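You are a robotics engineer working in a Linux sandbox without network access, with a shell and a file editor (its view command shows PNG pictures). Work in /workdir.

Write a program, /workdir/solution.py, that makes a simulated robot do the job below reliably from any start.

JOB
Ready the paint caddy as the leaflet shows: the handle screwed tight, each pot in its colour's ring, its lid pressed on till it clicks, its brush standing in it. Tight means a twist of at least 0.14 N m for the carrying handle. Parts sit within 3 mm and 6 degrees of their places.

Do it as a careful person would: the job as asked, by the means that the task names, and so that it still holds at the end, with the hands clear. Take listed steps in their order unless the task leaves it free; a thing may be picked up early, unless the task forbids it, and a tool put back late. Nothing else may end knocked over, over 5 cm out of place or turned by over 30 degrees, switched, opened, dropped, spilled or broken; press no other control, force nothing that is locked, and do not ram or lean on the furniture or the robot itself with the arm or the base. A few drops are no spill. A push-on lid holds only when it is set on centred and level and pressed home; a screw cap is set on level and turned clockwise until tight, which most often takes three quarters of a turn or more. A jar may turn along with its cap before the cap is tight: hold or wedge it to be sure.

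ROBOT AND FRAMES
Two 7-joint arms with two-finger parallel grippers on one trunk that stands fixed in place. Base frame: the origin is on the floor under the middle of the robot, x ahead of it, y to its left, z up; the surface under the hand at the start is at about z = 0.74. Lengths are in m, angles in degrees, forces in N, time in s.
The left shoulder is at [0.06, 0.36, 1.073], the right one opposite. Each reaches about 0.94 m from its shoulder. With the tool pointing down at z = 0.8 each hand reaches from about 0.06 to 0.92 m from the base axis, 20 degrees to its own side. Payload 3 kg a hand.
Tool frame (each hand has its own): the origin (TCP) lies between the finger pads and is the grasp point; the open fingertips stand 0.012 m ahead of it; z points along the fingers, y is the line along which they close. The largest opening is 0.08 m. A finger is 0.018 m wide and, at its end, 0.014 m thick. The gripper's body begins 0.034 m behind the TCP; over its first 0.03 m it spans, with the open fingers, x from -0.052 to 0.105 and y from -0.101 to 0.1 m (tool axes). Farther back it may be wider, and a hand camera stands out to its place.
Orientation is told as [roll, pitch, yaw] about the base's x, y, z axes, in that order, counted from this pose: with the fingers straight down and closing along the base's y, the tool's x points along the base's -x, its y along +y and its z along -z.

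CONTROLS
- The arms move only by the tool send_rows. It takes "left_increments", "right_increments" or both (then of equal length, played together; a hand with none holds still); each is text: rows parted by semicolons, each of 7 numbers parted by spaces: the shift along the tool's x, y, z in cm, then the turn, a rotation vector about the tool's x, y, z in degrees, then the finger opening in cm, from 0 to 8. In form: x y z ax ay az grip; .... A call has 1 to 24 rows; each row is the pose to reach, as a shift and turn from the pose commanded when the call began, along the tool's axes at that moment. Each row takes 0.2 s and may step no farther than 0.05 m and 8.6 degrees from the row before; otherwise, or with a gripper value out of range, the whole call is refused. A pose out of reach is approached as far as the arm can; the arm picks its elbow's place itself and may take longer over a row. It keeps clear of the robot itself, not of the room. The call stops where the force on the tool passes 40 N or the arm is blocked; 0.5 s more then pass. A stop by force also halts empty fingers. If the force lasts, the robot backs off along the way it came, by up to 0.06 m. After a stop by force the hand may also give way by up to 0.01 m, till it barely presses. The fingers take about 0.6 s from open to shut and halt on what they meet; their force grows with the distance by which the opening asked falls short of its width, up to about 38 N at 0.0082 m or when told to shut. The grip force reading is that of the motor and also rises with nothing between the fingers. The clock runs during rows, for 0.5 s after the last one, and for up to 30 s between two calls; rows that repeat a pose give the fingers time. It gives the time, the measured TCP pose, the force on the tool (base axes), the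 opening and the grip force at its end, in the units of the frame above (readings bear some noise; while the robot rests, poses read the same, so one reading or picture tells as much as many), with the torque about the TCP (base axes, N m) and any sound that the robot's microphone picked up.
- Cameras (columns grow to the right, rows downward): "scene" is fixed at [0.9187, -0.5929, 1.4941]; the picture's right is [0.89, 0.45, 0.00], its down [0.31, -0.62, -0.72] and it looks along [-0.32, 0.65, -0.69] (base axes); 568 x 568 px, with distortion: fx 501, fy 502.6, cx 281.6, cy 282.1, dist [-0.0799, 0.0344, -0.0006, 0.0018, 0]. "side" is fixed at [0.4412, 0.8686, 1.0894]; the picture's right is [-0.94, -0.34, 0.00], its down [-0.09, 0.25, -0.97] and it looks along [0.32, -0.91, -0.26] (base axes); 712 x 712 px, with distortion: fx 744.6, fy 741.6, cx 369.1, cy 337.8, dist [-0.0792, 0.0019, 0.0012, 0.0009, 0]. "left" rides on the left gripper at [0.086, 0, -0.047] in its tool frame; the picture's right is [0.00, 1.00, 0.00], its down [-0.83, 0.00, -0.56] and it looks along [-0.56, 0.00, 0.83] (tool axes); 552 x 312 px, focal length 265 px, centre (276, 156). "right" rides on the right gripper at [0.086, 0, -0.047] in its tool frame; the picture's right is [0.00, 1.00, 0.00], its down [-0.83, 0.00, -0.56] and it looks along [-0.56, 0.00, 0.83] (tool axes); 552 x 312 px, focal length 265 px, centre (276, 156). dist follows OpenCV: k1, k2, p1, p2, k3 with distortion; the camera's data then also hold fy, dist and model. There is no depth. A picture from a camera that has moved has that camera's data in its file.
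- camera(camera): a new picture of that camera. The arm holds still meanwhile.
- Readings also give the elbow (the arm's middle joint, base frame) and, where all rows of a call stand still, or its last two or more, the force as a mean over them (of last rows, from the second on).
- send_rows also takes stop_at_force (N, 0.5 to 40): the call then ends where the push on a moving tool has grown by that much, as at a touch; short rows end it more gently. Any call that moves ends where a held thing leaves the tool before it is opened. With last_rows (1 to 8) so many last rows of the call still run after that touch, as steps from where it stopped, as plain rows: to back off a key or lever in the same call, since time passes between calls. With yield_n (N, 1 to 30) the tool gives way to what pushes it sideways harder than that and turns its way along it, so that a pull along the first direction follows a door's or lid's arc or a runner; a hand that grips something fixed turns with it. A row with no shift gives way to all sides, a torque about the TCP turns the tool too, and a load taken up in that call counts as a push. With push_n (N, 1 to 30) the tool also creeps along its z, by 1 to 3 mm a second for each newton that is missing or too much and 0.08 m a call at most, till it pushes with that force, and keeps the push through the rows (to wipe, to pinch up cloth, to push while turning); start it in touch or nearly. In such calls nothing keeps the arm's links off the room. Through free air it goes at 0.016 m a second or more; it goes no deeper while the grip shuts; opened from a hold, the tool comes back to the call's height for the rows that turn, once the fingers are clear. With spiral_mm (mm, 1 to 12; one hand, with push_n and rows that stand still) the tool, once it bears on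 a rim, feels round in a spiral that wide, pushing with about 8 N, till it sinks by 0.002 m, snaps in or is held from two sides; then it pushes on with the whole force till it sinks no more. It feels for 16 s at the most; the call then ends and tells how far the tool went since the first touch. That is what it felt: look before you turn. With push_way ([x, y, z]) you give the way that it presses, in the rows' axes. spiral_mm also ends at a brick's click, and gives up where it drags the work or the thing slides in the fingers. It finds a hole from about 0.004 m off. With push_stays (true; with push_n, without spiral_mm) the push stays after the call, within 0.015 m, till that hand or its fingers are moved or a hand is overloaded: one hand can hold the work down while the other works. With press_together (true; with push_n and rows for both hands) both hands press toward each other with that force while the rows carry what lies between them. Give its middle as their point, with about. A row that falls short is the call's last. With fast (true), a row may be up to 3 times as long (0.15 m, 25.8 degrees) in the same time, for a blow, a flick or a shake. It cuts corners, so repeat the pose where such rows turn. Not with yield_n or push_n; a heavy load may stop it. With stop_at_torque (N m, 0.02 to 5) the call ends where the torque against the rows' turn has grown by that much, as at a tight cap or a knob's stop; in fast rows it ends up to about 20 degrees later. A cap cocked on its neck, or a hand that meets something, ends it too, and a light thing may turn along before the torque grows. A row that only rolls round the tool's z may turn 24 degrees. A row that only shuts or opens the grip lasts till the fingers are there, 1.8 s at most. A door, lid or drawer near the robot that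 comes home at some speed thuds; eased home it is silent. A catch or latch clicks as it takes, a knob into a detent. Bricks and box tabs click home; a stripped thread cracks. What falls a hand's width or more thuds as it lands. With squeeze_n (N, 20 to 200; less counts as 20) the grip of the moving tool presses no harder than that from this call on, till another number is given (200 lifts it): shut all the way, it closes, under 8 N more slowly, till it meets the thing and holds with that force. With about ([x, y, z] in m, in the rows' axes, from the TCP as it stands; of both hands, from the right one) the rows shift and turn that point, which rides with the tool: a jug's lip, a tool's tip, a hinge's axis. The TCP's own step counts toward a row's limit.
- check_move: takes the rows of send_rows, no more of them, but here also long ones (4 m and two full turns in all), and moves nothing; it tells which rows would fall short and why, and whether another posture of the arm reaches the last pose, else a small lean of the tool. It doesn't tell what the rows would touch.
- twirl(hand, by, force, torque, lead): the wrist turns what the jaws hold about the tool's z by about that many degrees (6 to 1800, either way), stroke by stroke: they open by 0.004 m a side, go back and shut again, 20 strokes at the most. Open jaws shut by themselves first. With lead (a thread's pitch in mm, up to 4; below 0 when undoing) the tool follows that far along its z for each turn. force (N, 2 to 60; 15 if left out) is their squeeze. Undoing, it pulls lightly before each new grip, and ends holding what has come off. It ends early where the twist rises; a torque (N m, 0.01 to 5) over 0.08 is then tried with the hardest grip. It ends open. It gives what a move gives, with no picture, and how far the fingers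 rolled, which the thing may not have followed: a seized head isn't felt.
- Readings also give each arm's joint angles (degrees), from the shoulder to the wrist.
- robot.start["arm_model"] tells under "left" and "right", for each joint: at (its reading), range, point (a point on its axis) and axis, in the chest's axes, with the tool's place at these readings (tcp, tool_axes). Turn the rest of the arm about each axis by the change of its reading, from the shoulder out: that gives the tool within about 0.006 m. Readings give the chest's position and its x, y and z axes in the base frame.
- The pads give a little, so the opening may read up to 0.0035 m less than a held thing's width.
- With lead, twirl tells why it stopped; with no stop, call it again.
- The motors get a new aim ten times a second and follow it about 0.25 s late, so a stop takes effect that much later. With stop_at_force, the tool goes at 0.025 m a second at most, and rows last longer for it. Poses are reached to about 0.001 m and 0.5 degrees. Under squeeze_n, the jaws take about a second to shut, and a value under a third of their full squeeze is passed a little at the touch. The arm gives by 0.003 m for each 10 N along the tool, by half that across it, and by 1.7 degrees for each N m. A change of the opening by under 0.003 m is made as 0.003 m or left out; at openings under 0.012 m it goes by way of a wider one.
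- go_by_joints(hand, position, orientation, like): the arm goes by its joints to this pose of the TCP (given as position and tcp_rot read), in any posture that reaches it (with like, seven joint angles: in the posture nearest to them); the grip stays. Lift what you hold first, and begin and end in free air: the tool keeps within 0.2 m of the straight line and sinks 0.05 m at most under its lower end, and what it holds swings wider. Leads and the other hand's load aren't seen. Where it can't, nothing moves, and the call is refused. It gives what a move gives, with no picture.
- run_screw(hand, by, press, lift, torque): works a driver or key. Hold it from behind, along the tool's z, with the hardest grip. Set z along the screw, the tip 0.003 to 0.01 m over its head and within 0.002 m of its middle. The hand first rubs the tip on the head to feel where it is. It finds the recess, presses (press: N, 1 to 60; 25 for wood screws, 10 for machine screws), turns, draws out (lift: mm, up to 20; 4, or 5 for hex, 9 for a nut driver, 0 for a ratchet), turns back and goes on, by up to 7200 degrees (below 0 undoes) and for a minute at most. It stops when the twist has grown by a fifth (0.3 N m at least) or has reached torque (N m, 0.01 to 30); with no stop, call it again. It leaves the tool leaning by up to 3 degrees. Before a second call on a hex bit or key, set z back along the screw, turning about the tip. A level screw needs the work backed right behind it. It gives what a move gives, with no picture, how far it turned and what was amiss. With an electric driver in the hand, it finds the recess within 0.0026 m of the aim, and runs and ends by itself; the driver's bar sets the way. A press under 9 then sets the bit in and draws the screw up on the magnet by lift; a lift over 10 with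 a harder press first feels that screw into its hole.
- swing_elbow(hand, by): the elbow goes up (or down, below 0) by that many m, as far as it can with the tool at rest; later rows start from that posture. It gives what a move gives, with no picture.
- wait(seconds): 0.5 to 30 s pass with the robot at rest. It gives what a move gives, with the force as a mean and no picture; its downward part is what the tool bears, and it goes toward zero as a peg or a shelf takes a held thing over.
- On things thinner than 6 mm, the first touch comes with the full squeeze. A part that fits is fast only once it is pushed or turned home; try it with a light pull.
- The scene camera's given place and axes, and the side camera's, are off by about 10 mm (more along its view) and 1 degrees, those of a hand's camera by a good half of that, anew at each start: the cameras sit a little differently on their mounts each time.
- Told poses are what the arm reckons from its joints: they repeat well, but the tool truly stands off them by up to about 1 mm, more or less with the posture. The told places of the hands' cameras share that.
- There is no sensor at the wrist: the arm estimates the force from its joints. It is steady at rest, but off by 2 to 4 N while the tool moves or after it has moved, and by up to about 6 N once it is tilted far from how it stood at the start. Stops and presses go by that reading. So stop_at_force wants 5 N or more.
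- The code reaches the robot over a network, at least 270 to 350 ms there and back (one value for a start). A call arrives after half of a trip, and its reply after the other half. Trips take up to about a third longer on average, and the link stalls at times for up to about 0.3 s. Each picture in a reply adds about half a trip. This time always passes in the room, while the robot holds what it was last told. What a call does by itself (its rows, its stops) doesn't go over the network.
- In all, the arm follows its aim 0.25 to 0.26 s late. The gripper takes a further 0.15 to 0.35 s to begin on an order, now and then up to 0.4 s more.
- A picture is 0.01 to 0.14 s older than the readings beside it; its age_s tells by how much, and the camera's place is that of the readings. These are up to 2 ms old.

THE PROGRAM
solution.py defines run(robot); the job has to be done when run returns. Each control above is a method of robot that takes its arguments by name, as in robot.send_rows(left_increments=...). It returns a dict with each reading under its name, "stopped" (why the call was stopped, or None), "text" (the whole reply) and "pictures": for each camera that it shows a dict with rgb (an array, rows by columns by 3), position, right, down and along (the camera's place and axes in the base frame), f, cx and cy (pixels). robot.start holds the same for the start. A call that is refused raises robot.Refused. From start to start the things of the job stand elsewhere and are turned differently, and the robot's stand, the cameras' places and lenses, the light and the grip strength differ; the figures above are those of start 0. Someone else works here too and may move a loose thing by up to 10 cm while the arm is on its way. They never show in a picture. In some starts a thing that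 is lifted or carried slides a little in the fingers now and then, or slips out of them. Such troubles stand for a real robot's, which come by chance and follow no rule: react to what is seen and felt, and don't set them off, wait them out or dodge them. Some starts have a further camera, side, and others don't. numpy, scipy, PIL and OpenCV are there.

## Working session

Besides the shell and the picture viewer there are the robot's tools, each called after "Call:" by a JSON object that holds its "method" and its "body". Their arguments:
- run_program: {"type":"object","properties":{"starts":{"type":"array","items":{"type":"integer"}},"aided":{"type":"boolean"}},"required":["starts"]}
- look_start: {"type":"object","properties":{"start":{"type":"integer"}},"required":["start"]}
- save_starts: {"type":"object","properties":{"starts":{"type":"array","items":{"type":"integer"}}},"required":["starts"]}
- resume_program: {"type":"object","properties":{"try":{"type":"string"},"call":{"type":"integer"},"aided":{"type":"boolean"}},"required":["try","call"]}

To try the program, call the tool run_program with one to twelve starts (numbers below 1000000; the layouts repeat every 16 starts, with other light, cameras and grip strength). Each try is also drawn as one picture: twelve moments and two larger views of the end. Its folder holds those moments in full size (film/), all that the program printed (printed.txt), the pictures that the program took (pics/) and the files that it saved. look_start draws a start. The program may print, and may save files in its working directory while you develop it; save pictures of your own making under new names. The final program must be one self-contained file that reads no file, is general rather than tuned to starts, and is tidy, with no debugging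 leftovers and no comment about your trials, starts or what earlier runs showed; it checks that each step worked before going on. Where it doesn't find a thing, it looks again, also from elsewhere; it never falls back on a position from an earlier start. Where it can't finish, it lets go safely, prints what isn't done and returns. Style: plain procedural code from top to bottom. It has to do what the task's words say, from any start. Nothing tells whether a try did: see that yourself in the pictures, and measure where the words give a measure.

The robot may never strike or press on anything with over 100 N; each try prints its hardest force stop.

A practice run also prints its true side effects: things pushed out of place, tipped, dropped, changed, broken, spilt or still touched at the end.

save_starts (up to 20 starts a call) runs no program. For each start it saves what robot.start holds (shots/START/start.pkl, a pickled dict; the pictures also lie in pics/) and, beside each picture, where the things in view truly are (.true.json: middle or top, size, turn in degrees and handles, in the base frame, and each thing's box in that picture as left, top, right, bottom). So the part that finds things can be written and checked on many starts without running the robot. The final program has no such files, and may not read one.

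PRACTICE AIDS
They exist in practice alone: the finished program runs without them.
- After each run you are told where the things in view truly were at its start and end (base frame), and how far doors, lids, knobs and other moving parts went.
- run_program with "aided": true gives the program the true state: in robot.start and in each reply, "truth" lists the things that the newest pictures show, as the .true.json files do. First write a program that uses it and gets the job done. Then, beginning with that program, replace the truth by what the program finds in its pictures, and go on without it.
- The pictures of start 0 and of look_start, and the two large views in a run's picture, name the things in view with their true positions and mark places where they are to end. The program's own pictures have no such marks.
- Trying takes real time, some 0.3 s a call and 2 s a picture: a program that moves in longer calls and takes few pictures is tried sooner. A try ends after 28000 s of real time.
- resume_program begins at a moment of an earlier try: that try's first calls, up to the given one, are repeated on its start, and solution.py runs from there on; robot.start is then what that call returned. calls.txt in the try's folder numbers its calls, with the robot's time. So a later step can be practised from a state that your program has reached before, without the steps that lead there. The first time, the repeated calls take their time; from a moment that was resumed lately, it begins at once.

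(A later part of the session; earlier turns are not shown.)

View /workdir/dev/sides.png

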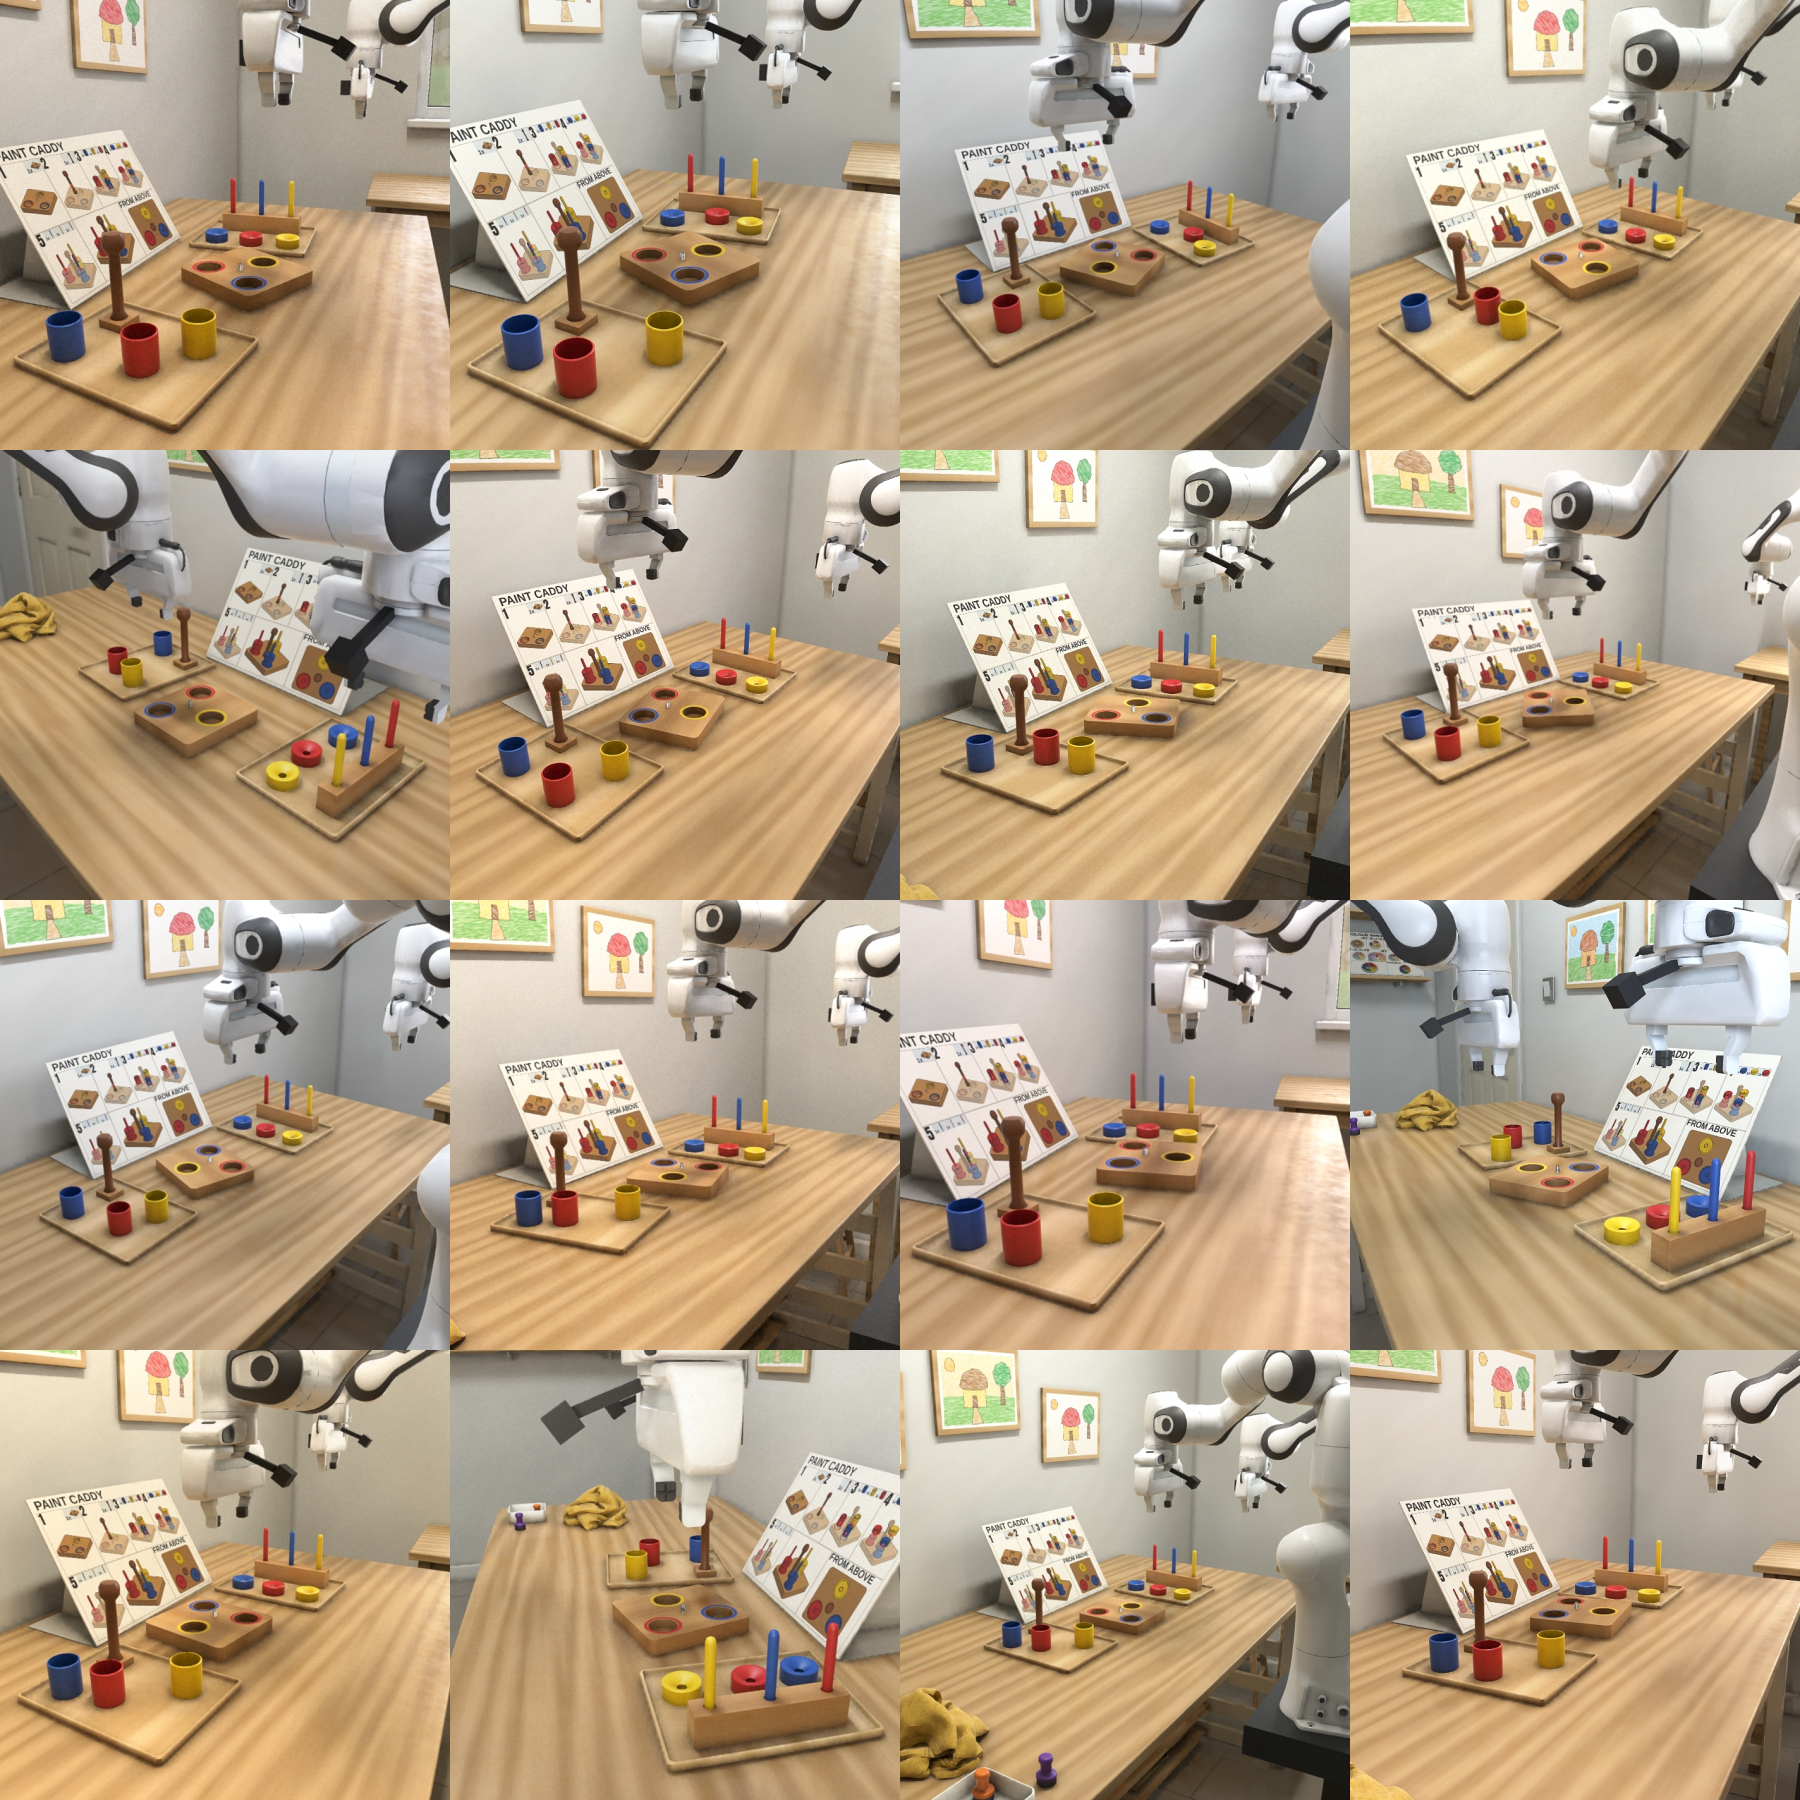

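```bash
cd /workdir; python3 - <<'E'
import pickle,cv2,numpy as np
s=pickle.load(open(f'/workdir/shots/1/start.pkl','rb'))
a=s['pictures']['side']['rgb'][:,:,::-1][150:500,0:330]
s=pickle.load(open(f'/workdir/shots/11/start.pkl','rb'))
b=s['pictures']['side']['rgb'][:,:,::-1][200:550,370:700]
cv2.imwrite('dev/v.png',cv2.resize(np.hstack([a,b]),None,fx=2.8,fy=2.8,interpolation=cv2.INTER_CUBIC))
E
```

```text
(no output)
```

View /workdir/dev/v.png

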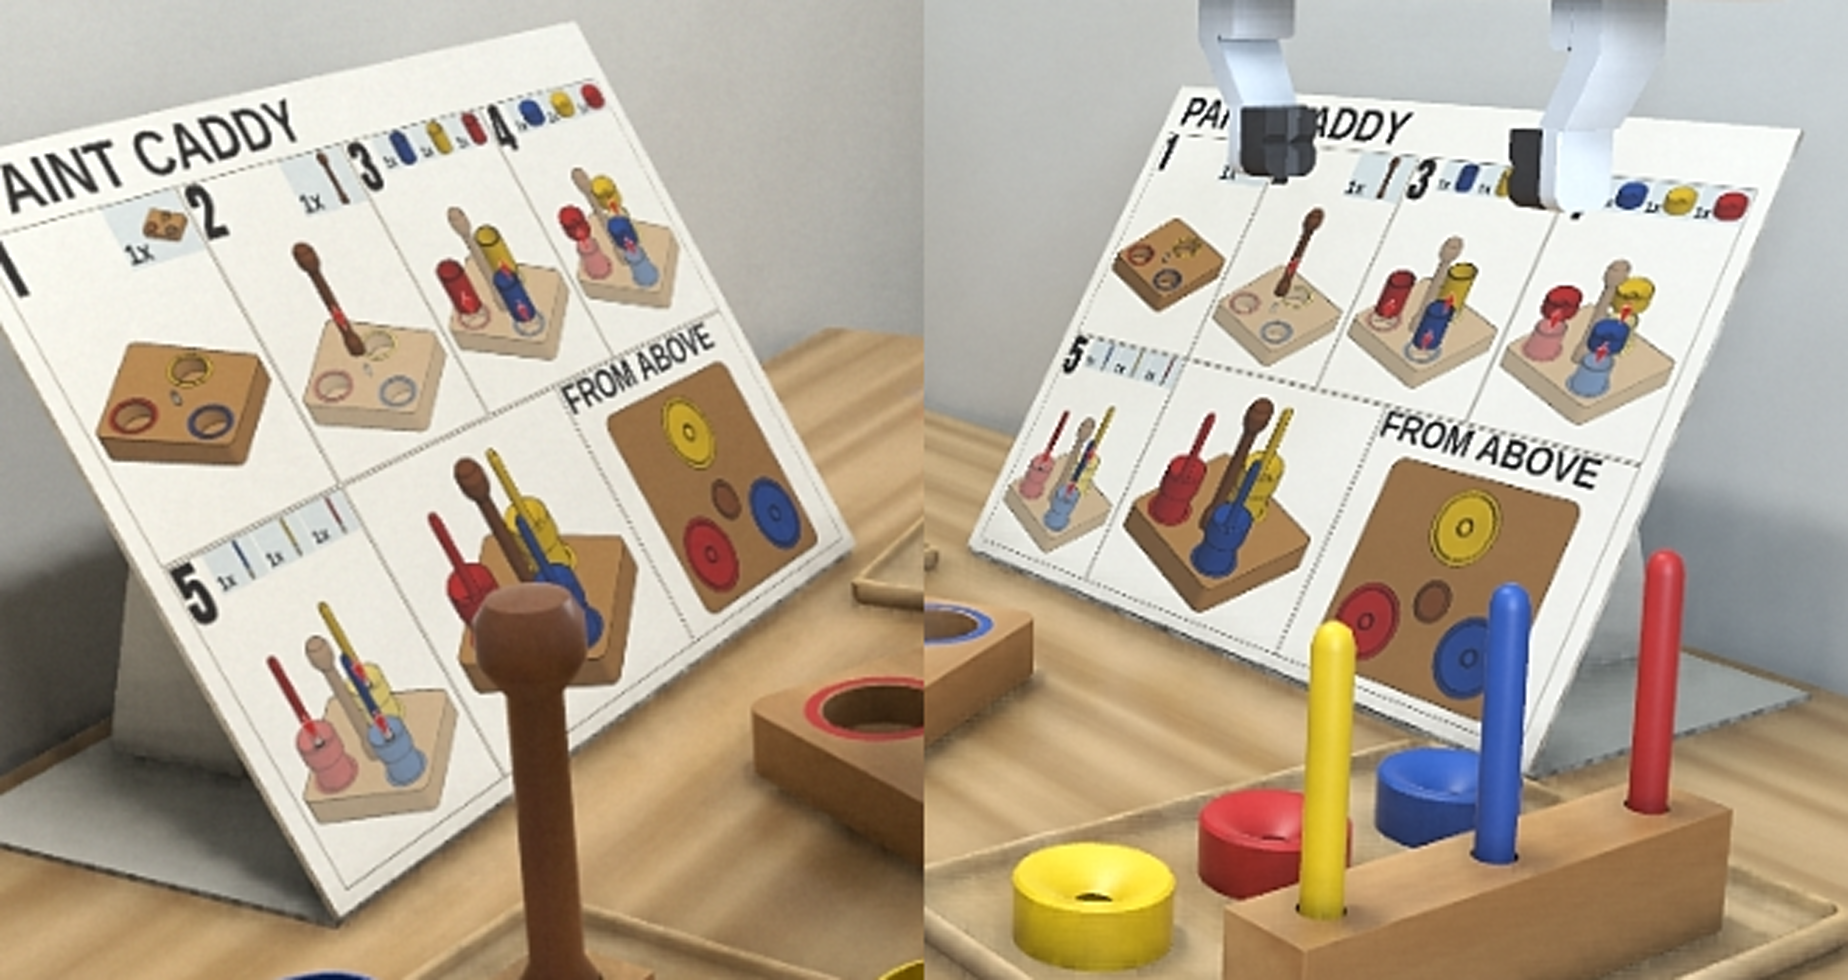

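```bash
cd /workdir; cat > dev/base.py <<'E'
import numpy as np, pickle
from scipy.spatial.transform import Rotation as Rot
DOWN=np.diag([-1.,1.,-1.])
S={}
LOG=[]
def rpy(r): return Rot.from_euler('xyz',r,degrees=True).as_matrix()@DOWN
def pose(yaw,tilt=0.):
    return Rot.from_euler('z',yaw,degrees=True).as_matrix()@DOWN@Rot.from_euler('y',tilt,degrees=True).as_matrix()
def note(r,tag=''):
    S['last']=r
    LOG.append((tag,r))
    return r
def meas(h):
    r=S['last']; return np.array(r[h+'_position'],float),rpy(r[h+'_tcp_rot'])
def init(robot):
    S['robot']=robot; note(robot.start,'start')
    for h in('left','right'):
        S[h]=meas(h); S[h+'g']=robot.start[h+'_opening']
def rows(h,poses):
    p0,R0=S[h]
    return ';'.join(' '.join('%.4f'%v for v in [*(R0.T@(p-p0)*100),*Rot.from_matrix(R0.T@R).as_rotvec(degrees=True),g*100]) for p,R,g in poses)
def path(p0,R0,p,R,g,step=.045,astep=8.):
    rv=Rot.from_matrix(R0.T@R).as_rotvec()
    n=max(1,int(np.ceil(max(np.linalg.norm(p-p0)/step,np.degrees(np.linalg.norm(rv))/astep))))
    return [(p0+(p-p0)*k/n,R0@Rot.from_rotvec(rv*k/n).as_matrix(),g) for k in range(1,n+1)]
def send(h,poses,tag='',**kw):
    for i in range(0,len(poses),24):
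        part=poses[i:i+24]
        r=note(S['robot'].send_rows(**{h+'_increments':rows(h,part)},**kw),tag)
        S[h]=part[-1][:2]; S[h+'g']=part[-1][2]
        p,R=meas(h)
        print(tag,h,'t',r['time_s'],'err mm',np.round((p-S[h][0])*1000,1),'deg',np.round(Rot.from_matrix(R@S[h][1].T).as_rotvec(degrees=True),2),'F',r[h+'_force'],'T',r[h+'_wrist_torque'],'open',r[h+'_opening'],r[h+'_grip_force'],'stop',r['stopped'],'J',r[h+'_joint angles'])
        extra=[l for l in r['text'].split('\n') if not l.startswith(('left_','right_','chest','time_s'))]
        if extra: print('    ',extra)
        if r['stopped'] or kw.get('push_n') or kw.get('yield_n'):
            S[h]=(p,R)
            if r['stopped']: break
    return r
def move(h,p,R=None,g=None,step=.045,astep=8.,tag='',hold=0,**kw):
    p0,R0=S[h]
    ps=path(p0,R0,np.array(p,float),R0 if R is None else R,S[h+'g'] if g is None else g,step,astep)
    return send(h,ps+[ps[-1]]*hold,tag,**kw)
def pic(c,tag=''):
    return note(S['robot'].camera(camera=c),tag)['pictures'][c]
def save():
    pickle.dump(LOG,open('log.pkl','wb'))
def truth():
    return {t['name']:t for t in S['robot'].start['truth']}
E
cat > dev/e1.py <<'E'
def run(robot):
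    init(robot)
    try:
        print(robot.start.keys()); print(robot.start.get('truth'))
        T=truth()
        b=np.array(T['paint caddy block']['centre'])
        r=move('left',[b[0]-.03,b[1],0.98],pose(0),tag='a'); print(r.keys(), r['text'], list(r['pictures']))
        pic('left','b0')
        move('left',[b[0]-.03,b[1],0.86],pose(0)); pic('left','b1')
        move('left',[b[0]+.03,b[1],0.88],pose(0,-25)); pic('left','b2')
        move('left',[b[0],b[1]+.03,0.86],pose(-70)); pic('left','b3')
        move('left',[b[0],b[1]-.03,0.86],pose(70)); pic('left','b4')
        move('left',[b[0]-.03,b[1],0.98],pose(0),tag='a')
        h=np.array(T['carrying handle']['centre'])
        move('left',[h[0]-.08,h[1],0.98],pose(0)); pic('left','h0')
        move('left',[h[0]-.03,h[1],0.93],pose(0)); pic('left','h1')
        move('left',[h[0]-.06,h[1]+.01,0.87],pose(0,25)); pic('left','h2')
        move('left',[h[0]-.12,h[1]+.05,0.98],pose(0)); pic('left','p0')
        h=np.array(T['yellow paint pot']['centre'])
        move('left',[h[0],h[1],0.85],pose(0)); pic('left','p1')
        move('left',[h[0],h[1],0.98],pose(0))
        h=np.array(T['red funnel lid']['centre'])
        move('right',[h[0]-.05,h[1],0.98],pose(0)); pic('right','l0')
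        move('right',[h[0]-.05,h[1],0.92],pose(0)); pic('right','l1')
        h=np.array(T['yellow funnel lid']['centre'])
        move('right',[h[0]-.02,h[1]+.03,0.92],pose(-60)); pic('right','l2')
        move('right',[h[0],h[1]+.02,0.86],pose(-90)); pic('right','l3')
        pic('side'); pic('scene')
    finally: save()
E
cat dev/base.py dev/e1.py > solution.py
```

```text
(no output)
```

Call:
{"method": "run_program", "body": {"starts": [1], "aided": true}}

```text
start 1: the program ran to its end; ended at 44 s after 32 calls; force stops 0; side effects: none; picture: runs/002_start1/film.png
truly, at the start (base frame, m): paint caddy block middle [0.675, 0.139, 0.762], turned 152.0 degrees; red paint pot middle [0.689, 0.489, 0.771], turned 40.0 degrees; stubby red brush middle [0.787, -0.177, 0.811], turned -87.0 degrees; yellow paint pot middle [0.615, 0.394, 0.771], turned -97.0 degrees; stubby yellow brush middle [0.637, -0.185, 0.811], turned -87.0 degrees; blue paint pot middle [0.781, 0.468, 0.771], turned -97.0 degrees; stubby blue brush middle [0.712, -0.181, 0.811], turned -87.0 degrees; carrying handle middle [0.763, 0.369, 0.819], turned 83.0 degrees; red funnel lid middle [0.703, -0.12, 0.755], turned -124.0 degrees; yellow funnel lid middle [0.621, -0.088, 0.755], turned 93.0 degrees; blue funnel lid middle [0.793, -0.077, 0.755], turned 93.0 degrees; lid and brush tray middle [0.709, -0.123, 0.764], turned -87.0 degrees; paint pot tray middle [0.69, 0.429, 0.749], turned -97.0 degrees; paint caddy leaflet middle [0.965, 0.13, 0.873], turned -91.0 degrees
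truly, at the end (base frame, m): paint caddy block middle [0.675, 0.139, 0.762], turned 152.0 degrees; red paint pot middle [0.689, 0.489, 0.771], turned 40.0 degrees; stubby red brush middle [0.787, -0.177, 0.811], turned -87.0 degrees; yellow paint pot middle [0.615, 0.394, 0.771], turned -97.0 degrees; stubby yellow brush middle [0.637, -0.185, 0.811], turned -87.0 degrees; blue paint pot middle [0.781, 0.468, 0.771], turned -97.0 degrees; stubby blue brush middle [0.712, -0.181, 0.811], turned -87.0 degrees; carrying handle middle [0.763, 0.369, 0.819], turned 83.0 degrees; red funnel lid middle [0.703, -0.12, 0.755], turned -124.0 degrees; yellow funnel lid middle [0.621, -0.088, 0.755], turned 93.0 degrees; blue funnel lid middle [0.793, -0.077, 0.755], turned 93.0 degrees; lid and brush tray middle [0.709, -0.123, 0.764], turned -87.0 degrees; paint pot tray middle [0.69, 0.429, 0.749], turned -97.0 degrees; paint caddy leaflet middle [0.965, 0.13, 0.873], turned -91.0 degrees
, -3.6, 53.7, 23.0]
     ["left joints allow a turn about the tool's z of: [260.0, -100.0]"]
 left t 20.1 err mm [-0.1 -1.5 -0.1] deg [-0.  -0.1 -0. ] F [0.8, 0.7, -1.3] T [-0.11, 0.03, 0.22] open 0.08 0.0 stop None J [-2.1, 18.0, 1.5, 108.3, -0.6, 53.5, -0.3]
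     ["left joints allow a turn about the tool's z of: [240.0, -120.0]"]
 left t 22.6 err mm [-0.4  0.5 -0.5] deg [-0.  -0.1 -0. ] F [0.7, 1.0, -1.6] T [-0.33, -0.14, 0.08] open 0.08 0.2 stop None J [-3.7, 30.1, 3.3, 97.6, -2.1, 52.3, 0.5]
     ["left joints allow a turn about the tool's z of: [230.0, -150.0]"]
 left t 24.9 err mm [1.6 0.4 4.7] deg [-0.  -0.9 -0. ] F [1.6, -0.7, 8.1] T [-0.44, -0.67, -0.01] open 0.08 0.1 stop None J [-3.4, 45.0, 2.6, 77.8, -2.4, 81.3, -0.4]
     ["left joints allow a turn about the tool's z of: [230.0, -130.0]"]
 left t 27.8 err mm [ 0.9 -0.7 -0.8] deg [ 0.1  0.2 -0.1] F [0.4, 0.3, -1.8] T [-0.11, -0.17, 0.26] open 0.08 0.1 stop None J [-7.7, 12.5, 2.1, 116.5, -0.8, 51.2, -5.2]
     ["left joints allow a turn about the tool's z of: [210.0, -130.0]"]
 left t 30.8 err mm [0.2 0.5 0.4] deg [ 0.1  0.1 -0.1] F [1.0, 0.2, -3.0] T [0.03, 0.01, 0.09] open 0.08 0.0 stop None J [-5.9, 21.5, 2.3, 126.0, -1.8, 32.7, -2.4]
     ["left joints allow a turn about the tool's z of: [240.0, -160.0]"]
 left t 32.9 err mm [-0.4  0.4  0.2] deg [ 0.1  0.1 -0. ] F [0.2, 1.8, -2.3] T [-0.24, -0.1, 0.14] open 0.08 0.0 stop None J [-6.1, 7.5, 2.6, 123.2, -0.6, 49.3, -3.2]
     ["left joints allow a turn about the tool's z of: [210.0, -120.0]"]
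 right t 34.5 err mm [ 0.2 -0.3  0.1] deg [-0.2  0.1 -0.1] F [0.3, 0.7, -1.0] T [-0.24, 0.1, -0.09] open 0.08 0.1 stop None J [15.3, 21.1, 7.5, 103.8, -3.4, 55.5, 24.3]
     ["right joints allow a turn about the tool's z of: [100.0, -260.0]"]
 right t 36.4 err mm [0.6 0.  0.5] deg [0.1 0.  0. ] F [0.9, 0.4, 0.6] T [-0.29, 0.16, -0.05] open 0.08 0.1 stop None J [15.5, 25.8, 7.1, 106.2, -4.1, 48.2, 24.6]
     ["right joints allow a turn about the tool's z of: [100.0, -260.0]"]
 right t 39.5 err mm [ 0.8 -0.   0.4] deg [ 0.1  -0.17 -0.  ] F [-0.7, -0.2, -1.6] T [-0.05, -0.04, 0.0] open 0.08 0.1 stop None J [29.7, 22.5, -0.6, 111.3, 0.3, 46.0, 89.0]
     ["right joints allow a turn about the tool's z of: [30.0, -330.0]"]
 right t 41.8 err mm [0.2 0.7 0.6] deg [-0.   0.1  0.1] F [0.5, 0.7, -0.2] T [-0.15, 0.12, -0.11] open 0.08 0.0 stop None J [32.8, 30.6, -5.6, 108.5, 4.4, 41.1, 114.6]
     ["right joints allow a turn about the tool's z of: [30.0, -360.0]"]
```

```bash
cd /workdir; ls runs/002_start1 runs/002_start1/pics | head -60; head -c 4500 runs/002_start1/printed.txt | cut -c1-900; cat runs/002_start1/calls.txt | cut -c1-150 | head; cat > dev/mont.py <<'E'
import sys,pickle,cv2,numpy as np
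def mont(ims,cols,out,scale=1.):
    H=max(i.shape[0] for i in ims);W=max(i.shape[1] for i in ims)
    ims=[cv2.copyMakeBorder(np.ascontiguousarray(i),0,H-i.shape[0],0,W-i.shape[1],0) for i in ims]
    while len(ims)%cols: ims.append(np.zeros_like(ims[0]))
    m=np.vstack([np.hstack(ims[i:i+cols]) for i in range(0,len(ims),cols)])
    cv2.imwrite(out,cv2.resize(m,None,fx=scale,fy=scale,interpolation=cv2.INTER_CUBIC if scale>1 else cv2.INTER_AREA))
if __name__=='__main__':
    L=pickle.load(open(sys.argv[1]+'/log.pkl','rb'))
    cams=sys.argv[2].split(','); ims=[]
    tags=sys.argv[5].split(',') if len(sys.argv)>5 else None
    for k,(tag,r) in enumerate(L):
        if k==0: continue
        for c,p in r.get('pictures',{}).items():
            if c in cams and (tags is None or any(tag.startswith(t) for t in tags)):
                im=p['rgb'][:,:,::-1].copy(); cv2.putText(im,f'{k} {tag}',(3,14),0,.5,(255,0,255),1); ims.append(im)
    mont(ims,int(sys.argv[3]),'/workdir/dev/v.png',float(sys.argv[4]))
E
python3 dev/mont.py runs/002_start1 left,right 3 1.15
```

```text
runs/002_start1:
calls.txt
film
film.png
log.pkl
pics
printed.txt
solution.py

runs/002_start1/pics:
000_left.json
000_left.png
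000_right.json
000_right.png
000_scene.json
000_scene.png
000_side.json
000_side.png
002_left.json
002_left.png
004_left.json
004_left.png
007_left.json
007_left.png
009_left.json
009_left.png
012_left.json
012_left.png
016_left.json
016_left.png
018_left.json
018_left.png
020_left.json
020_left.png
023_left.json
023_left.png
026_left.json
026_left.png
029_right.json
029_right.png
032_right.json
032_right.png
034_right.json
034_right.png
037_right.json
037_right.png
038_side.json
038_side.png
039_scene.json
039_scene.png
dict_keys(['stopped', 'text', 'time_s', 'left_position', 'left_tcp_rot', 'left_force', 'left_wrist_torque', 'left_opening', 'left_grip_force', 'left_joint angles', 'left_elbow', 'right_position', 'right_tcp_rot', 'right_force', 'right_wrist_torque', 'right_opening', 'right_grip_force', 'right_joint angles', 'right_elbow', 'chest position', 'chest axes', 'truth', 'pictures', 'arm_model'])
[{'name': 'paint caddy block', 'centre': [0.675, 0.139, 0.762], 'size': [0.19, 0.175, 0.044], 'yaw': 152.0, 'tilt': 0, 'foot_top_z': [0.74, 0.784]}, {'name': 'red paint pot', 'centre': [0.689, 0.489, 0.771], 'size': [0.048, 0.048, 0.055], 'yaw': 40.0, 'tilt': 0, 'foot_top_z': [0.744, 0.799]}, {'name': 'stubby red brush', 'centre': [0.787, -0.177, 0.811], 'size': [0.013, 0.013, 0.135], 'yaw': -87.0, 'tilt': 0, 'foot_top_z': [0.744, 0.879]}, {'name': 'yellow paint pot', 'centre': [0.615, 0.394, 0.771], 'size': [0.048, 0.048, 0.055], 'yaw': -97.0, 'tilt': 0, 'foot_top_z': [0.744, 0.799]}, {'name': 'stubby yellow brush', 'centre': [0.637, -0.185, 0.811], 'size': [0.013, 0.013, 0.135], 'yaw': -87.0, 'tilt': 0, 'foot_top_z': [0.744, 0.879]}, {'name': 'blue paint pot', 'centre': [0.781, 0.468, 0.771], 'size': [0.048, 0.048, 0.055], 'yaw': -97.0, 'tilt': 0, 'foot_top_z': [0.744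, 0.799]}, {'name'
a left t 1.3 err mm [ 0.  -0.1  0.7] deg [0.1 0.  0. ] F [-0.1, 0.4, -1.7] T [-0.12, -0.1, 0.14] open 0.08 0.1 stop None J [13.2, 18.7, 8.2, 107.5, -3.4, 54.1, 23.0]
     ["left joints allow a turn about the tool's z of: [260.0, -100.0]"]
dict_keys(['stopped', 'text', 'time_s', 'left_position', 'left_tcp_rot', 'left_force', 'left_wrist_torque', 'left_opening', 'left_grip_force', 'left_joint angles', 'left_elbow', 'right_position', 'right_tcp_rot', 'right_force', 'right_wrist_torque', 'right_opening', 'right_grip_force', 'right_joint angles', 'right_elbow', "left joints allow a turn about the tool's z of", 'chest position', 'chest axes', 'truth', 'pictures']) time_s: 1.3
left_position: [0.645, 0.1389, 0.9807]
left_tcp_rot: [0.1, 0.0, 0.0]
left_force: [-0.1, 0.4, -1.7]
left_wrist_torque: [-0.12, -0.1, 0.14]
left_opening: 0.08
left_grip_force: 0.1
left_joint angles: [13.2, 18.7, 8.2, 107.5, -3.4, 54.1, 23.0]
left_elbow: [0.2309, 0.308, 1.346]
right_position: [0.6035, -0.2861, 0.9977]
right_tcp_rot: [0.0, 0.0, 0.0]
right_force: [-0.5, 0.2, -0.3]
right_wrist_torque: [-0.03, -0.1, -0.02]
right_opening: 0.08
right_grip_force: 0.0
right_joint angles: [5.6, 5.0, 2.2, 123.8, -0.2, 51.2, 7.9]
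right_elbow: [0.1689, -0.3461, 1.381]
left joints allow a turn about the tool's z of: [260.0, -100.0]
chest position: [-0.0002, -0.0001, 1.073]
chest axes: [[1.0, 0.0, 0.0002], [0.0, 1.0, 0.0], [-0.0002, 0.0, 1.0]] []
 left t 3.3 err mm [0.6 0.  0.5] deg [0. 0. 0.] F [0.9, 0.4, -0.9] T [-0.13, 0.0, 0.11] open 0.08 0.0 stop None J [13.9, 29.7, 7.1, 110.3, -5.4, 40.4, 24.2]
     ["left joints allow a turn about the tool's z of: [260.0, -130.0]"]
 left t 5.5 err mm [0.6 0.  0.5] deg [-0.   0.1  0.2] F [-0.1, 0.2, -1.4] T [-0.14, 0.08, -0.1] open 0.08 0.2 stop None J [24.5, 30.8, -6.8, 113.6, -21.0, 13.1, 39.1]
     ["left joints allow a turn about the tool's z of: [280.0, -140.0]"]
 left t 9.0 err mm [-0.2  0.2 -0.1] deg [-0.22  0.03 -0.  ] F [1.4, 0.1, -2.3] T [-0.28, -0.02, 0.14] open 0.08 0.1 stop None J [-4.6, 34.7, 2
1 1.3 s send_rows
2 1.7 s camera
3 3.3 s send_rows
4 3.7 s camera
5 5.5 s send_rows
6 6.0 s camera
7 9.0 s send_rows
8 9.4 s camera
9 14.0 s send_rows
10 14.4 s camera
```

View /workdir/dev/v.png

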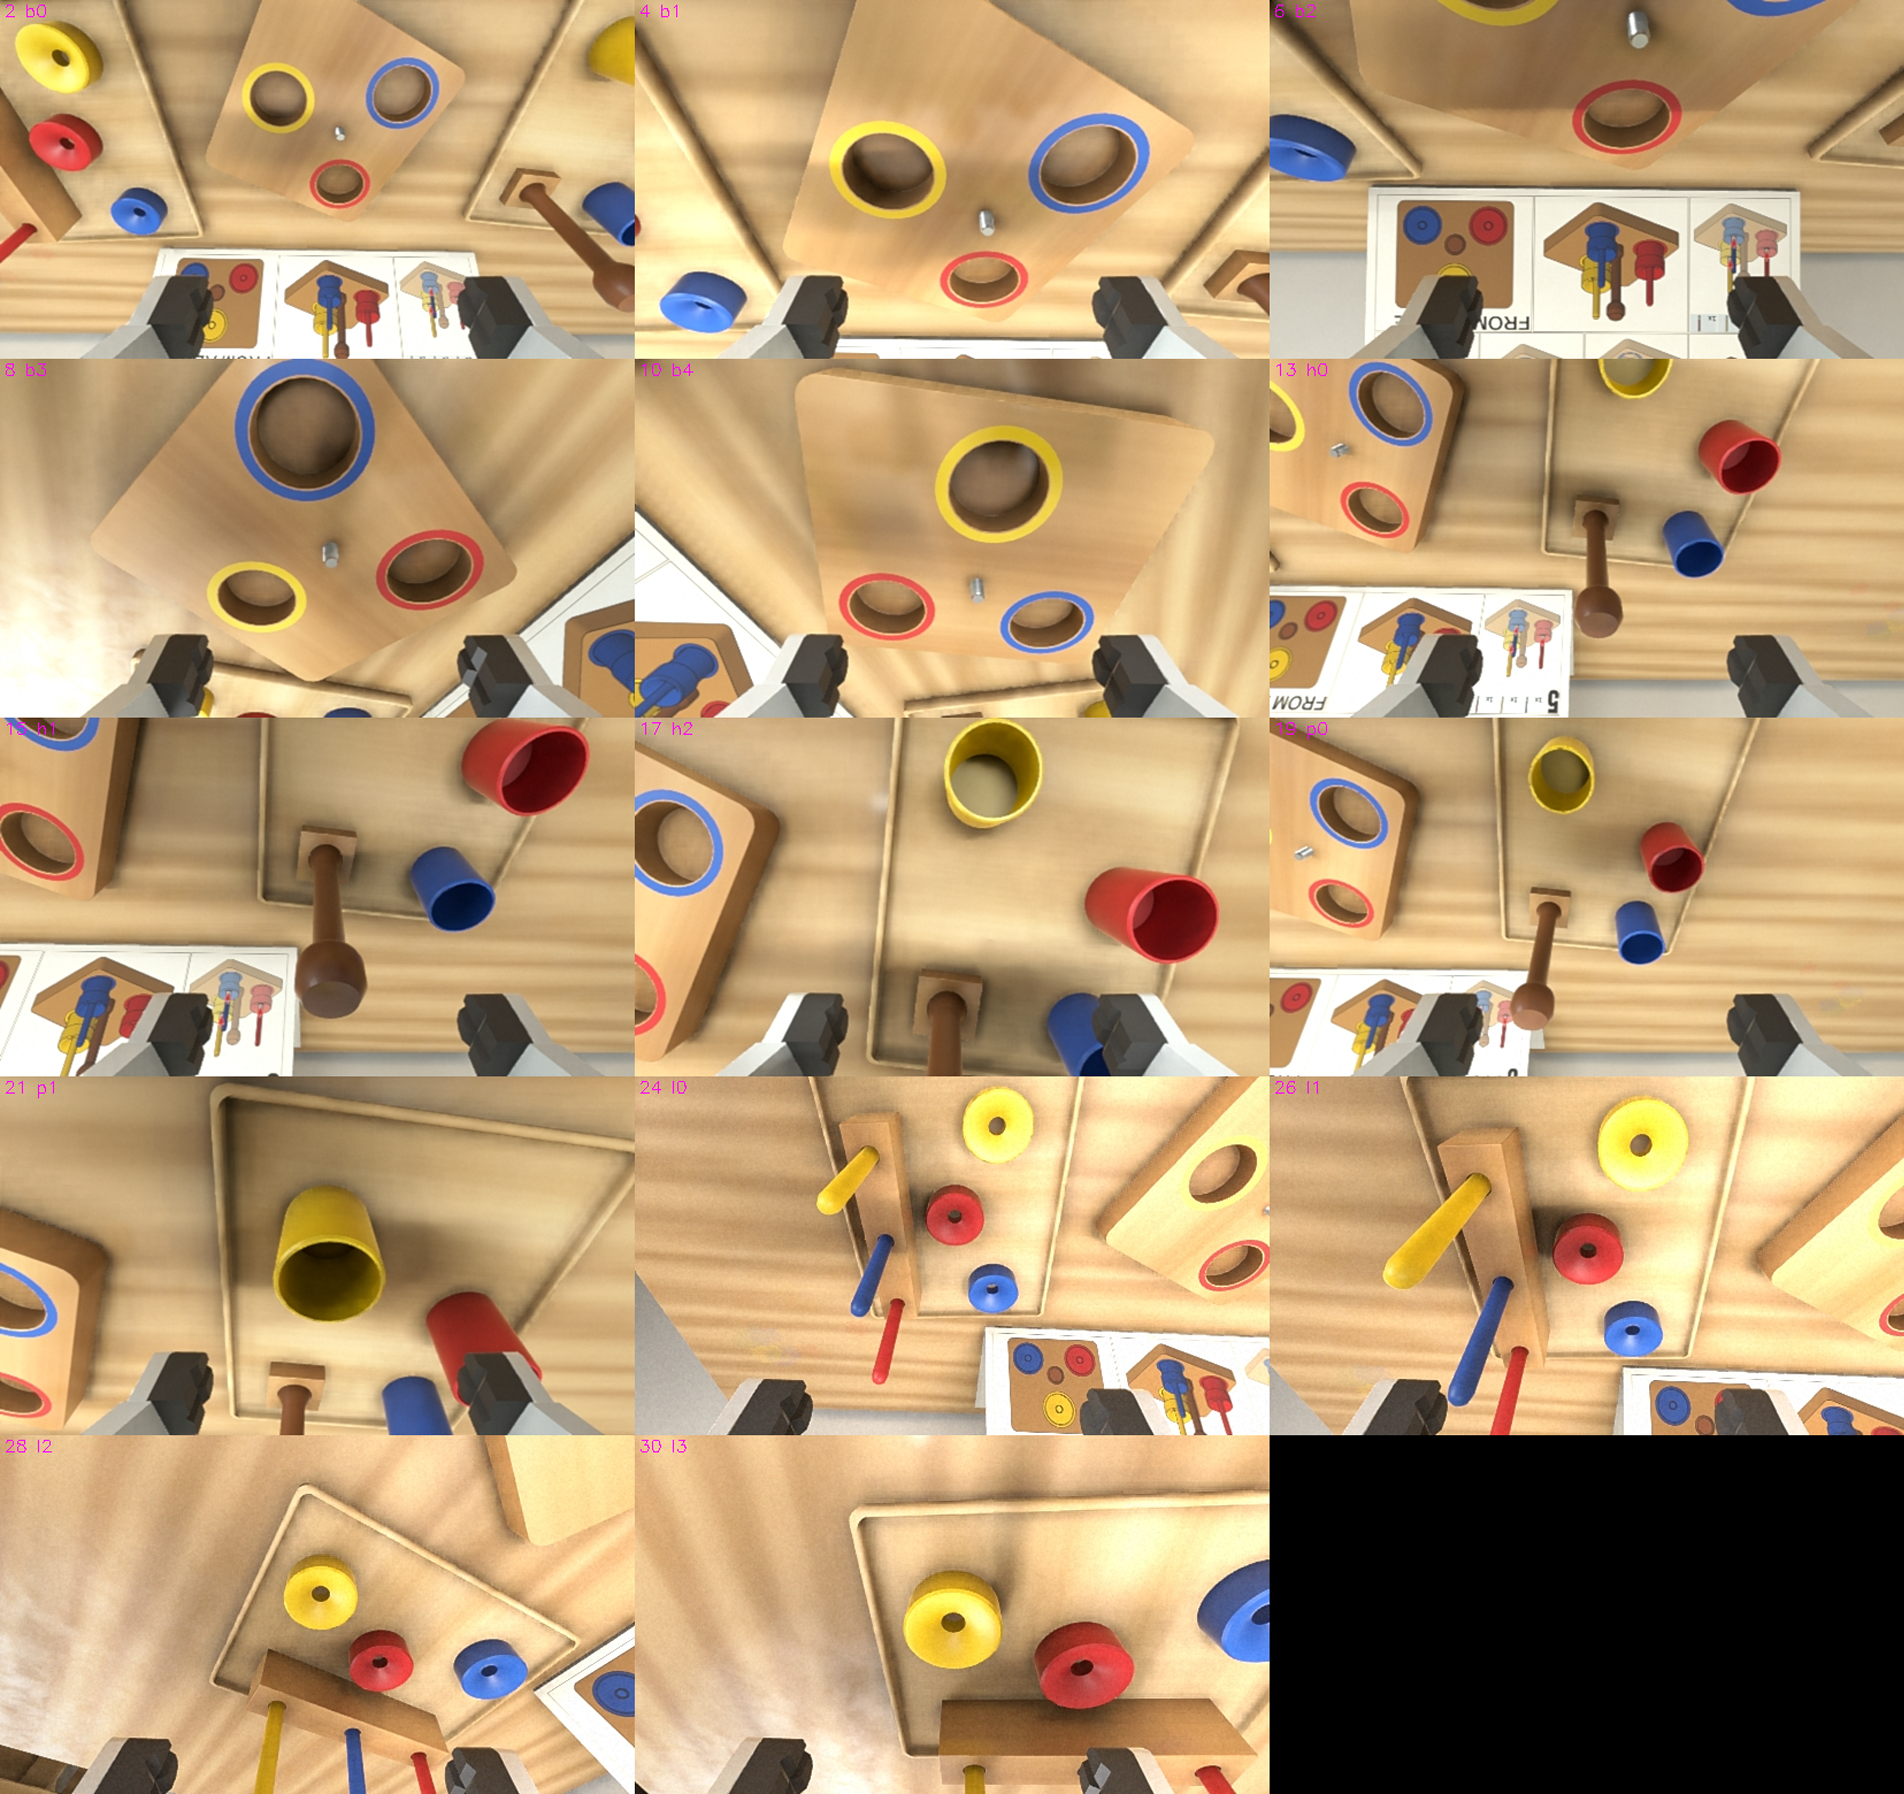

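```bash
cd /workdir; cat > dev/geo1.py <<'E'
import pickle,numpy as np,cv2
from scipy.spatial.transform import Rotation as Rot
from scipy.optimize import least_squares
from scipy.ndimage import map_coordinates
L=pickle.load(open('runs/002_start1/log.pkl','rb'))
P={t:list(r['pictures'].values())[0] for t,r in L[1:] if r['pictures']}
def cam(p,d):
    R=np.array([p['right'],p['down'],p['along']]).T
    return p['position']+R@d[:3],R@Rot.from_rotvec(d[3:6]).as_matrix()
def proj(p,d,X):
    c,R=cam(p,d); q=(X-c)@R
    return q[...,:2]/q[...,2:]*p['f']+[p['cx']-OFF,p['cy']-OFF]
def back(p,d,uv,z):
    c,R=cam(p,d); v=np.c_[(uv-[p['cx']-OFF,p['cy']-OFF])/p['f'],np.ones(len(uv))]@R.T
    return c+v*((z-c[2])/v[:,2])[:,None]
OFF=.5
def score(rgb,c):
    r,g,b=[rgb[...,i].astype(float) for i in range(3)]
    return {'red':(r-2*g+b)/(r+20),'blue':(b-r)/(b+20),'yellow':(2*g-r-b)/(r+20)}[c]
if __name__=='__main__':
  d=np.zeros(6)
  init={}
  p=P['b0']
  for c,uv in dict(yellow=(242,85),blue=(350,80),red=(295,159)).items(): init[c]=back(p,d,np.array([uv]),.77)[0]
  print(init)
  x=np.r_[np.zeros(6),[v for c in init for v in init[c][:2]],.77,.0325,.027]
  a=np.linspace(0,2*np.pi,72,endpoint=False); U=np.c_[np.cos(a),np.sin(a),0*a]
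  def pts(x,k,j): return np.r_[x[6+2*k:8+2*k],x[12]]+U*x[13+j]
  for rng in(14,8,4,2,2):
    obs=[]
    for t in['b0','b1','b2','b3','b4','h0','h1','h2','p0']:
        p=P[t]
        for k,c in enumerate(init):
            sc=score(p['rgb'],c)
            for j in(0,1):
                X=pts(x,k,j); uv=proj(p,x,X); tg=np.roll(uv,-1,0)-np.roll(uv,1,0); n=np.c_[tg[:,1],-tg[:,0]]; n/=np.linalg.norm(n,axis=1)[:,None]
                if np.mean(np.sum(n*(uv-uv.mean(0)),1))*(1-2*j)<0:n=-n
                s=np.arange(-rng-1,rng+1.01,.25); q=uv[:,None]+n[:,None]*s[:,None]
                pr=map_coordinates(sc,[q[...,1],q[...,0]],order=1,cval=np.nan)
                g=pr[:,:-6]-pr[:,6:]; ok=np.isfinite(g).all(1); g=np.nan_to_num(g)
                i=g.argmax(1); ok&=g.max(1)>.1
                w=np.clip(g-.6*g.max(1)[:,None],0,None); e=(w*s[3:-3]).sum(1)/(w.sum(1)+1e-9)
                if ok.sum()>10: obs.append((t,k,j,ok,uv+n*e[:,None],n))
    def res(x): return np.concatenate([np.sum((proj(P[t],x,pts(x,k,j))-e)*n,1)[ok] for t,k,j,ok,e,n in obs]+[x[:3]/.02,x[3:6]/.05])
    x=least_squares(res,x,loss='soft_l1',f_scale=.5,x_scale='jac').x
    print(np.round(x,4),np.std(res(x)))
  for t,k,j,ok,e,n in obs:
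      r=np.sum((proj(P[t],x,pts(x,k,j))-e)*n,1)[ok]; print(t,k,j,ok.sum(),round(r.mean(),2),round(r.std(),2),end=' | ')
  C=x[6:12].reshape(3,2); m=C.mean(0); Rz=Rot.from_euler('z',-152,degrees=True).as_matrix()[:2,:2]
  print('\n',m,np.linalg.norm(C-m,axis=1),(C-[.675,.139])@Rz.T,(m-[.675,.139])@Rz.T, [np.linalg.norm(C[i]-C[i-1]) for i in range(3)])
  np.save('dev/x1.npy',x)
E
python3 dev/geo1.py
```

```text
{'yellow': array([0.64783298, 0.10597467, 0.77      ]), 'blue': array([0.64276334, 0.21274289, 0.77      ]), 'red': array([0.73763629, 0.16249316, 0.77      ])}
[-5.200e-03  3.000e-03 -3.000e-04  1.600e-03 -5.400e-03  4.000e-04
  6.519e-01  9.870e-02  6.478e-01  2.062e-01  7.429e-01  1.558e-01
  7.704e-01  3.120e-02  2.500e-02] 1.8033638272583026
[-5.500e-03  3.100e-03 -3.000e-04  1.300e-03 -5.200e-03  3.000e-04
  6.520e-01  9.860e-02  6.480e-01  2.059e-01  7.429e-01  1.556e-01
  7.707e-01  3.140e-02  2.530e-02] 0.496260901880434
[-5.500e-03  3.100e-03 -4.000e-04  1.200e-03 -5.100e-03  3.000e-04
  6.520e-01  9.860e-02  6.480e-01  2.059e-01  7.429e-01  1.557e-01
  7.708e-01  3.140e-02  2.530e-02] 0.49660046462004015
[-5.500e-03  3.100e-03 -4.000e-04  1.100e-03 -5.100e-03  3.000e-04
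  6.520e-01  9.860e-02  6.480e-01  2.059e-01  7.429e-01  1.556e-01
  7.708e-01  3.140e-02  2.530e-02] 0.49588027014854025
[-5.500e-03  3.100e-03 -4.000e-04  1.100e-03 -5.100e-03  3.000e-04
  6.520e-01  9.860e-02  6.480e-01  2.059e-01  7.429e-01  1.556e-01
  7.708e-01  3.140e-02  2.530e-02] 0.4957774003769175
b0 0 0 72 -0.07 0.1 | b0 0 1 72 -0.28 0.21 | b0 1 0 72 -0.18 0.13 | b0 1 1 72 -0.68 0.48 | b0 2 0 72 0.23 0.08 | b0 2 1 72 0.33 0.15 | b1 0 0 72 -0.04 0.26 | b1 0 1 72 0.18 0.14 | b1 1 0 72 -0.17 0.17 | b1 1 1 72 -0.57 0.36 | b1 2 0 72 0.3 0.14 | b1 2 1 72 0.57 0.22 | b2 0 0 18 -0.11 0.08 | b2 0 1 11 0.31 0.14 | b2 1 0 13 -0.21 0.15 | b2 2 0 72 0.33 0.15 | b2 2 1 72 0.56 0.18 | b3 0 0 72 -0.21 0.14 | b3 0 1 72 -0.04 0.2 | b3 1 0 65 -0.25 0.21 | b3 1 1 72 -0.58 0.45 | b3 2 0 72 0.27 0.12 | b3 2 1 72 0.66 0.13 | b4 0 0 72 -0.09 0.11 | b4 0 1 72 0.22 0.19 | b4 1 0 72 -0.28 0.14 | b4 1 1 72 -0.88 0.37 | b4 2 0 72 0.33 0.13 | b4 2 1 72 0.58 0.17 | h0 0 0 31 -0.02 0.11 | h0 0 1 29 -0.19 0.16 | h0 1 0 67 -0.23 0.14 | h0 1 1 72 -0.8 0.43 | h0 2 0 72 0.29 0.06 | h0 2 1 72 0.42 0.21 | h1 1 0 25 -0.17 0.15 | h1 1 1 22 -0.69 0.61 | h1 2 0 55 0.29 0.15 | h1 2 1 61 0.56 0.14 | h2 1 0 51 -0.08 0.24 | h2 1 1 55 -0.87 0.4 | h2 2 0 27 0.38 0.15 | h2 2 1 24 0.39 0.26 | p0 1 0 72 -0.18 0.15 | p0 1 1 72 -0.92 0.55 | p0 2 0 72 0.26 0.16 | p0 2 1 72 0.32 0.23 | 
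 [0.68099306 0.15337914] [0.06200111 0.06203401 0.06198254] [[ 0.00130319  0.04649132]
 [ 0.05523972 -0.04642655]
 [-0.05216579 -0.04659357]] [ 0.00145904 -0.0155096 ] [np.float64(0.10734863349289053), np.float64(0.10743778911906625), np.float64(0.10740564003379627)]
```

```bash
cd /workdir; sed -i 's/if not l.startswith((.left_.,.right_.,.chest.,.time_s.))/if not l.startswith(("left_","right_","chest","time_s")) and "joints allow" not in l/' dev/base.py; cat >> dev/base.py <<'E'
def rep(h,r,tag):
    note(r,tag); S[h]=meas(h); S[h+'g']=r[h+'_opening']
    print(tag,'t',r['time_s'],r[h+'_position'],r[h+'_tcp_rot'],'F',r[h+'_force'],'T',r[h+'_wrist_torque'],'open',r[h+'_opening'],r[h+'_grip_force'],'stop',r['stopped'],[l for l in r['text'].split('\n') if not l.startswith(("left_","right_","chest","time_s")) and "joints allow" not in l])
    return r
def tr(name):
    t=[t for t in S['last'].get('truth',[]) if t['name']==name]
    print('   truth',t)
E
cat > dev/e2.py <<'E'
def run(robot):
    init(robot)
    try:
        T=truth()
        b=T['paint caddy block']; stud=np.array(b['centre'])+Rot.from_euler('z',b['yaw'],degrees=True).apply([0,-.0155,0])
        stud=np.array([.681,.1534,.77])
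        h=np.array(T['carrying handle']['centre'])
        move('left',[h[0],h[1],0.95],pose(0))
        move('left',[h[0],h[1],0.878],pose(0),step=.02); pic('left','pre')
        move('left',[h[0],h[1],0.878],g=0,tag='grip'); pic('left','gripped')
        move('left',[h[0],h[1],0.94],step=.02); pic('left','lifted'); tr('carrying handle')
        move('left',[stud[0],stud[1],0.94],pose(60)); pic('left','over')
        move('left',[stud[0],stud[1],0.922],hold=2); pic('left','over2'); pic('side','over2'); tr('carrying handle')
        move('left',[stud[0],stud[1],0.90],step=.002,stop_at_force=6,tag='down'); pic('left','down'); pic('side','down'); tr('carrying handle')
        p,R=S['left']
        for k in range(4):
            p,R=S['left']
            send('left',[(p,R@Rot.from_euler('z',10*j,degrees=True).as_matrix(),0) for j in range(1,7)],'turn',push_n=8,stop_at_torque=.3)
            pic('side','turn'); tr('carrying handle'); tr('paint caddy block')
        for k in range(3):
            r=rep('left',robot.twirl(hand='left',by=360,force=30,torque=.2,lead=1.25),'twirl')
            pic('side','twirl'); tr('carrying handle'); tr('paint caddy block')
        p,R=S['left']
        move('left',p,g=.08); move('left',p+[0,0,.06]); pic('left','end')
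    finally: save()
E
cat dev/base.py dev/e2.py > solution.py
```

```text
(no output)
```

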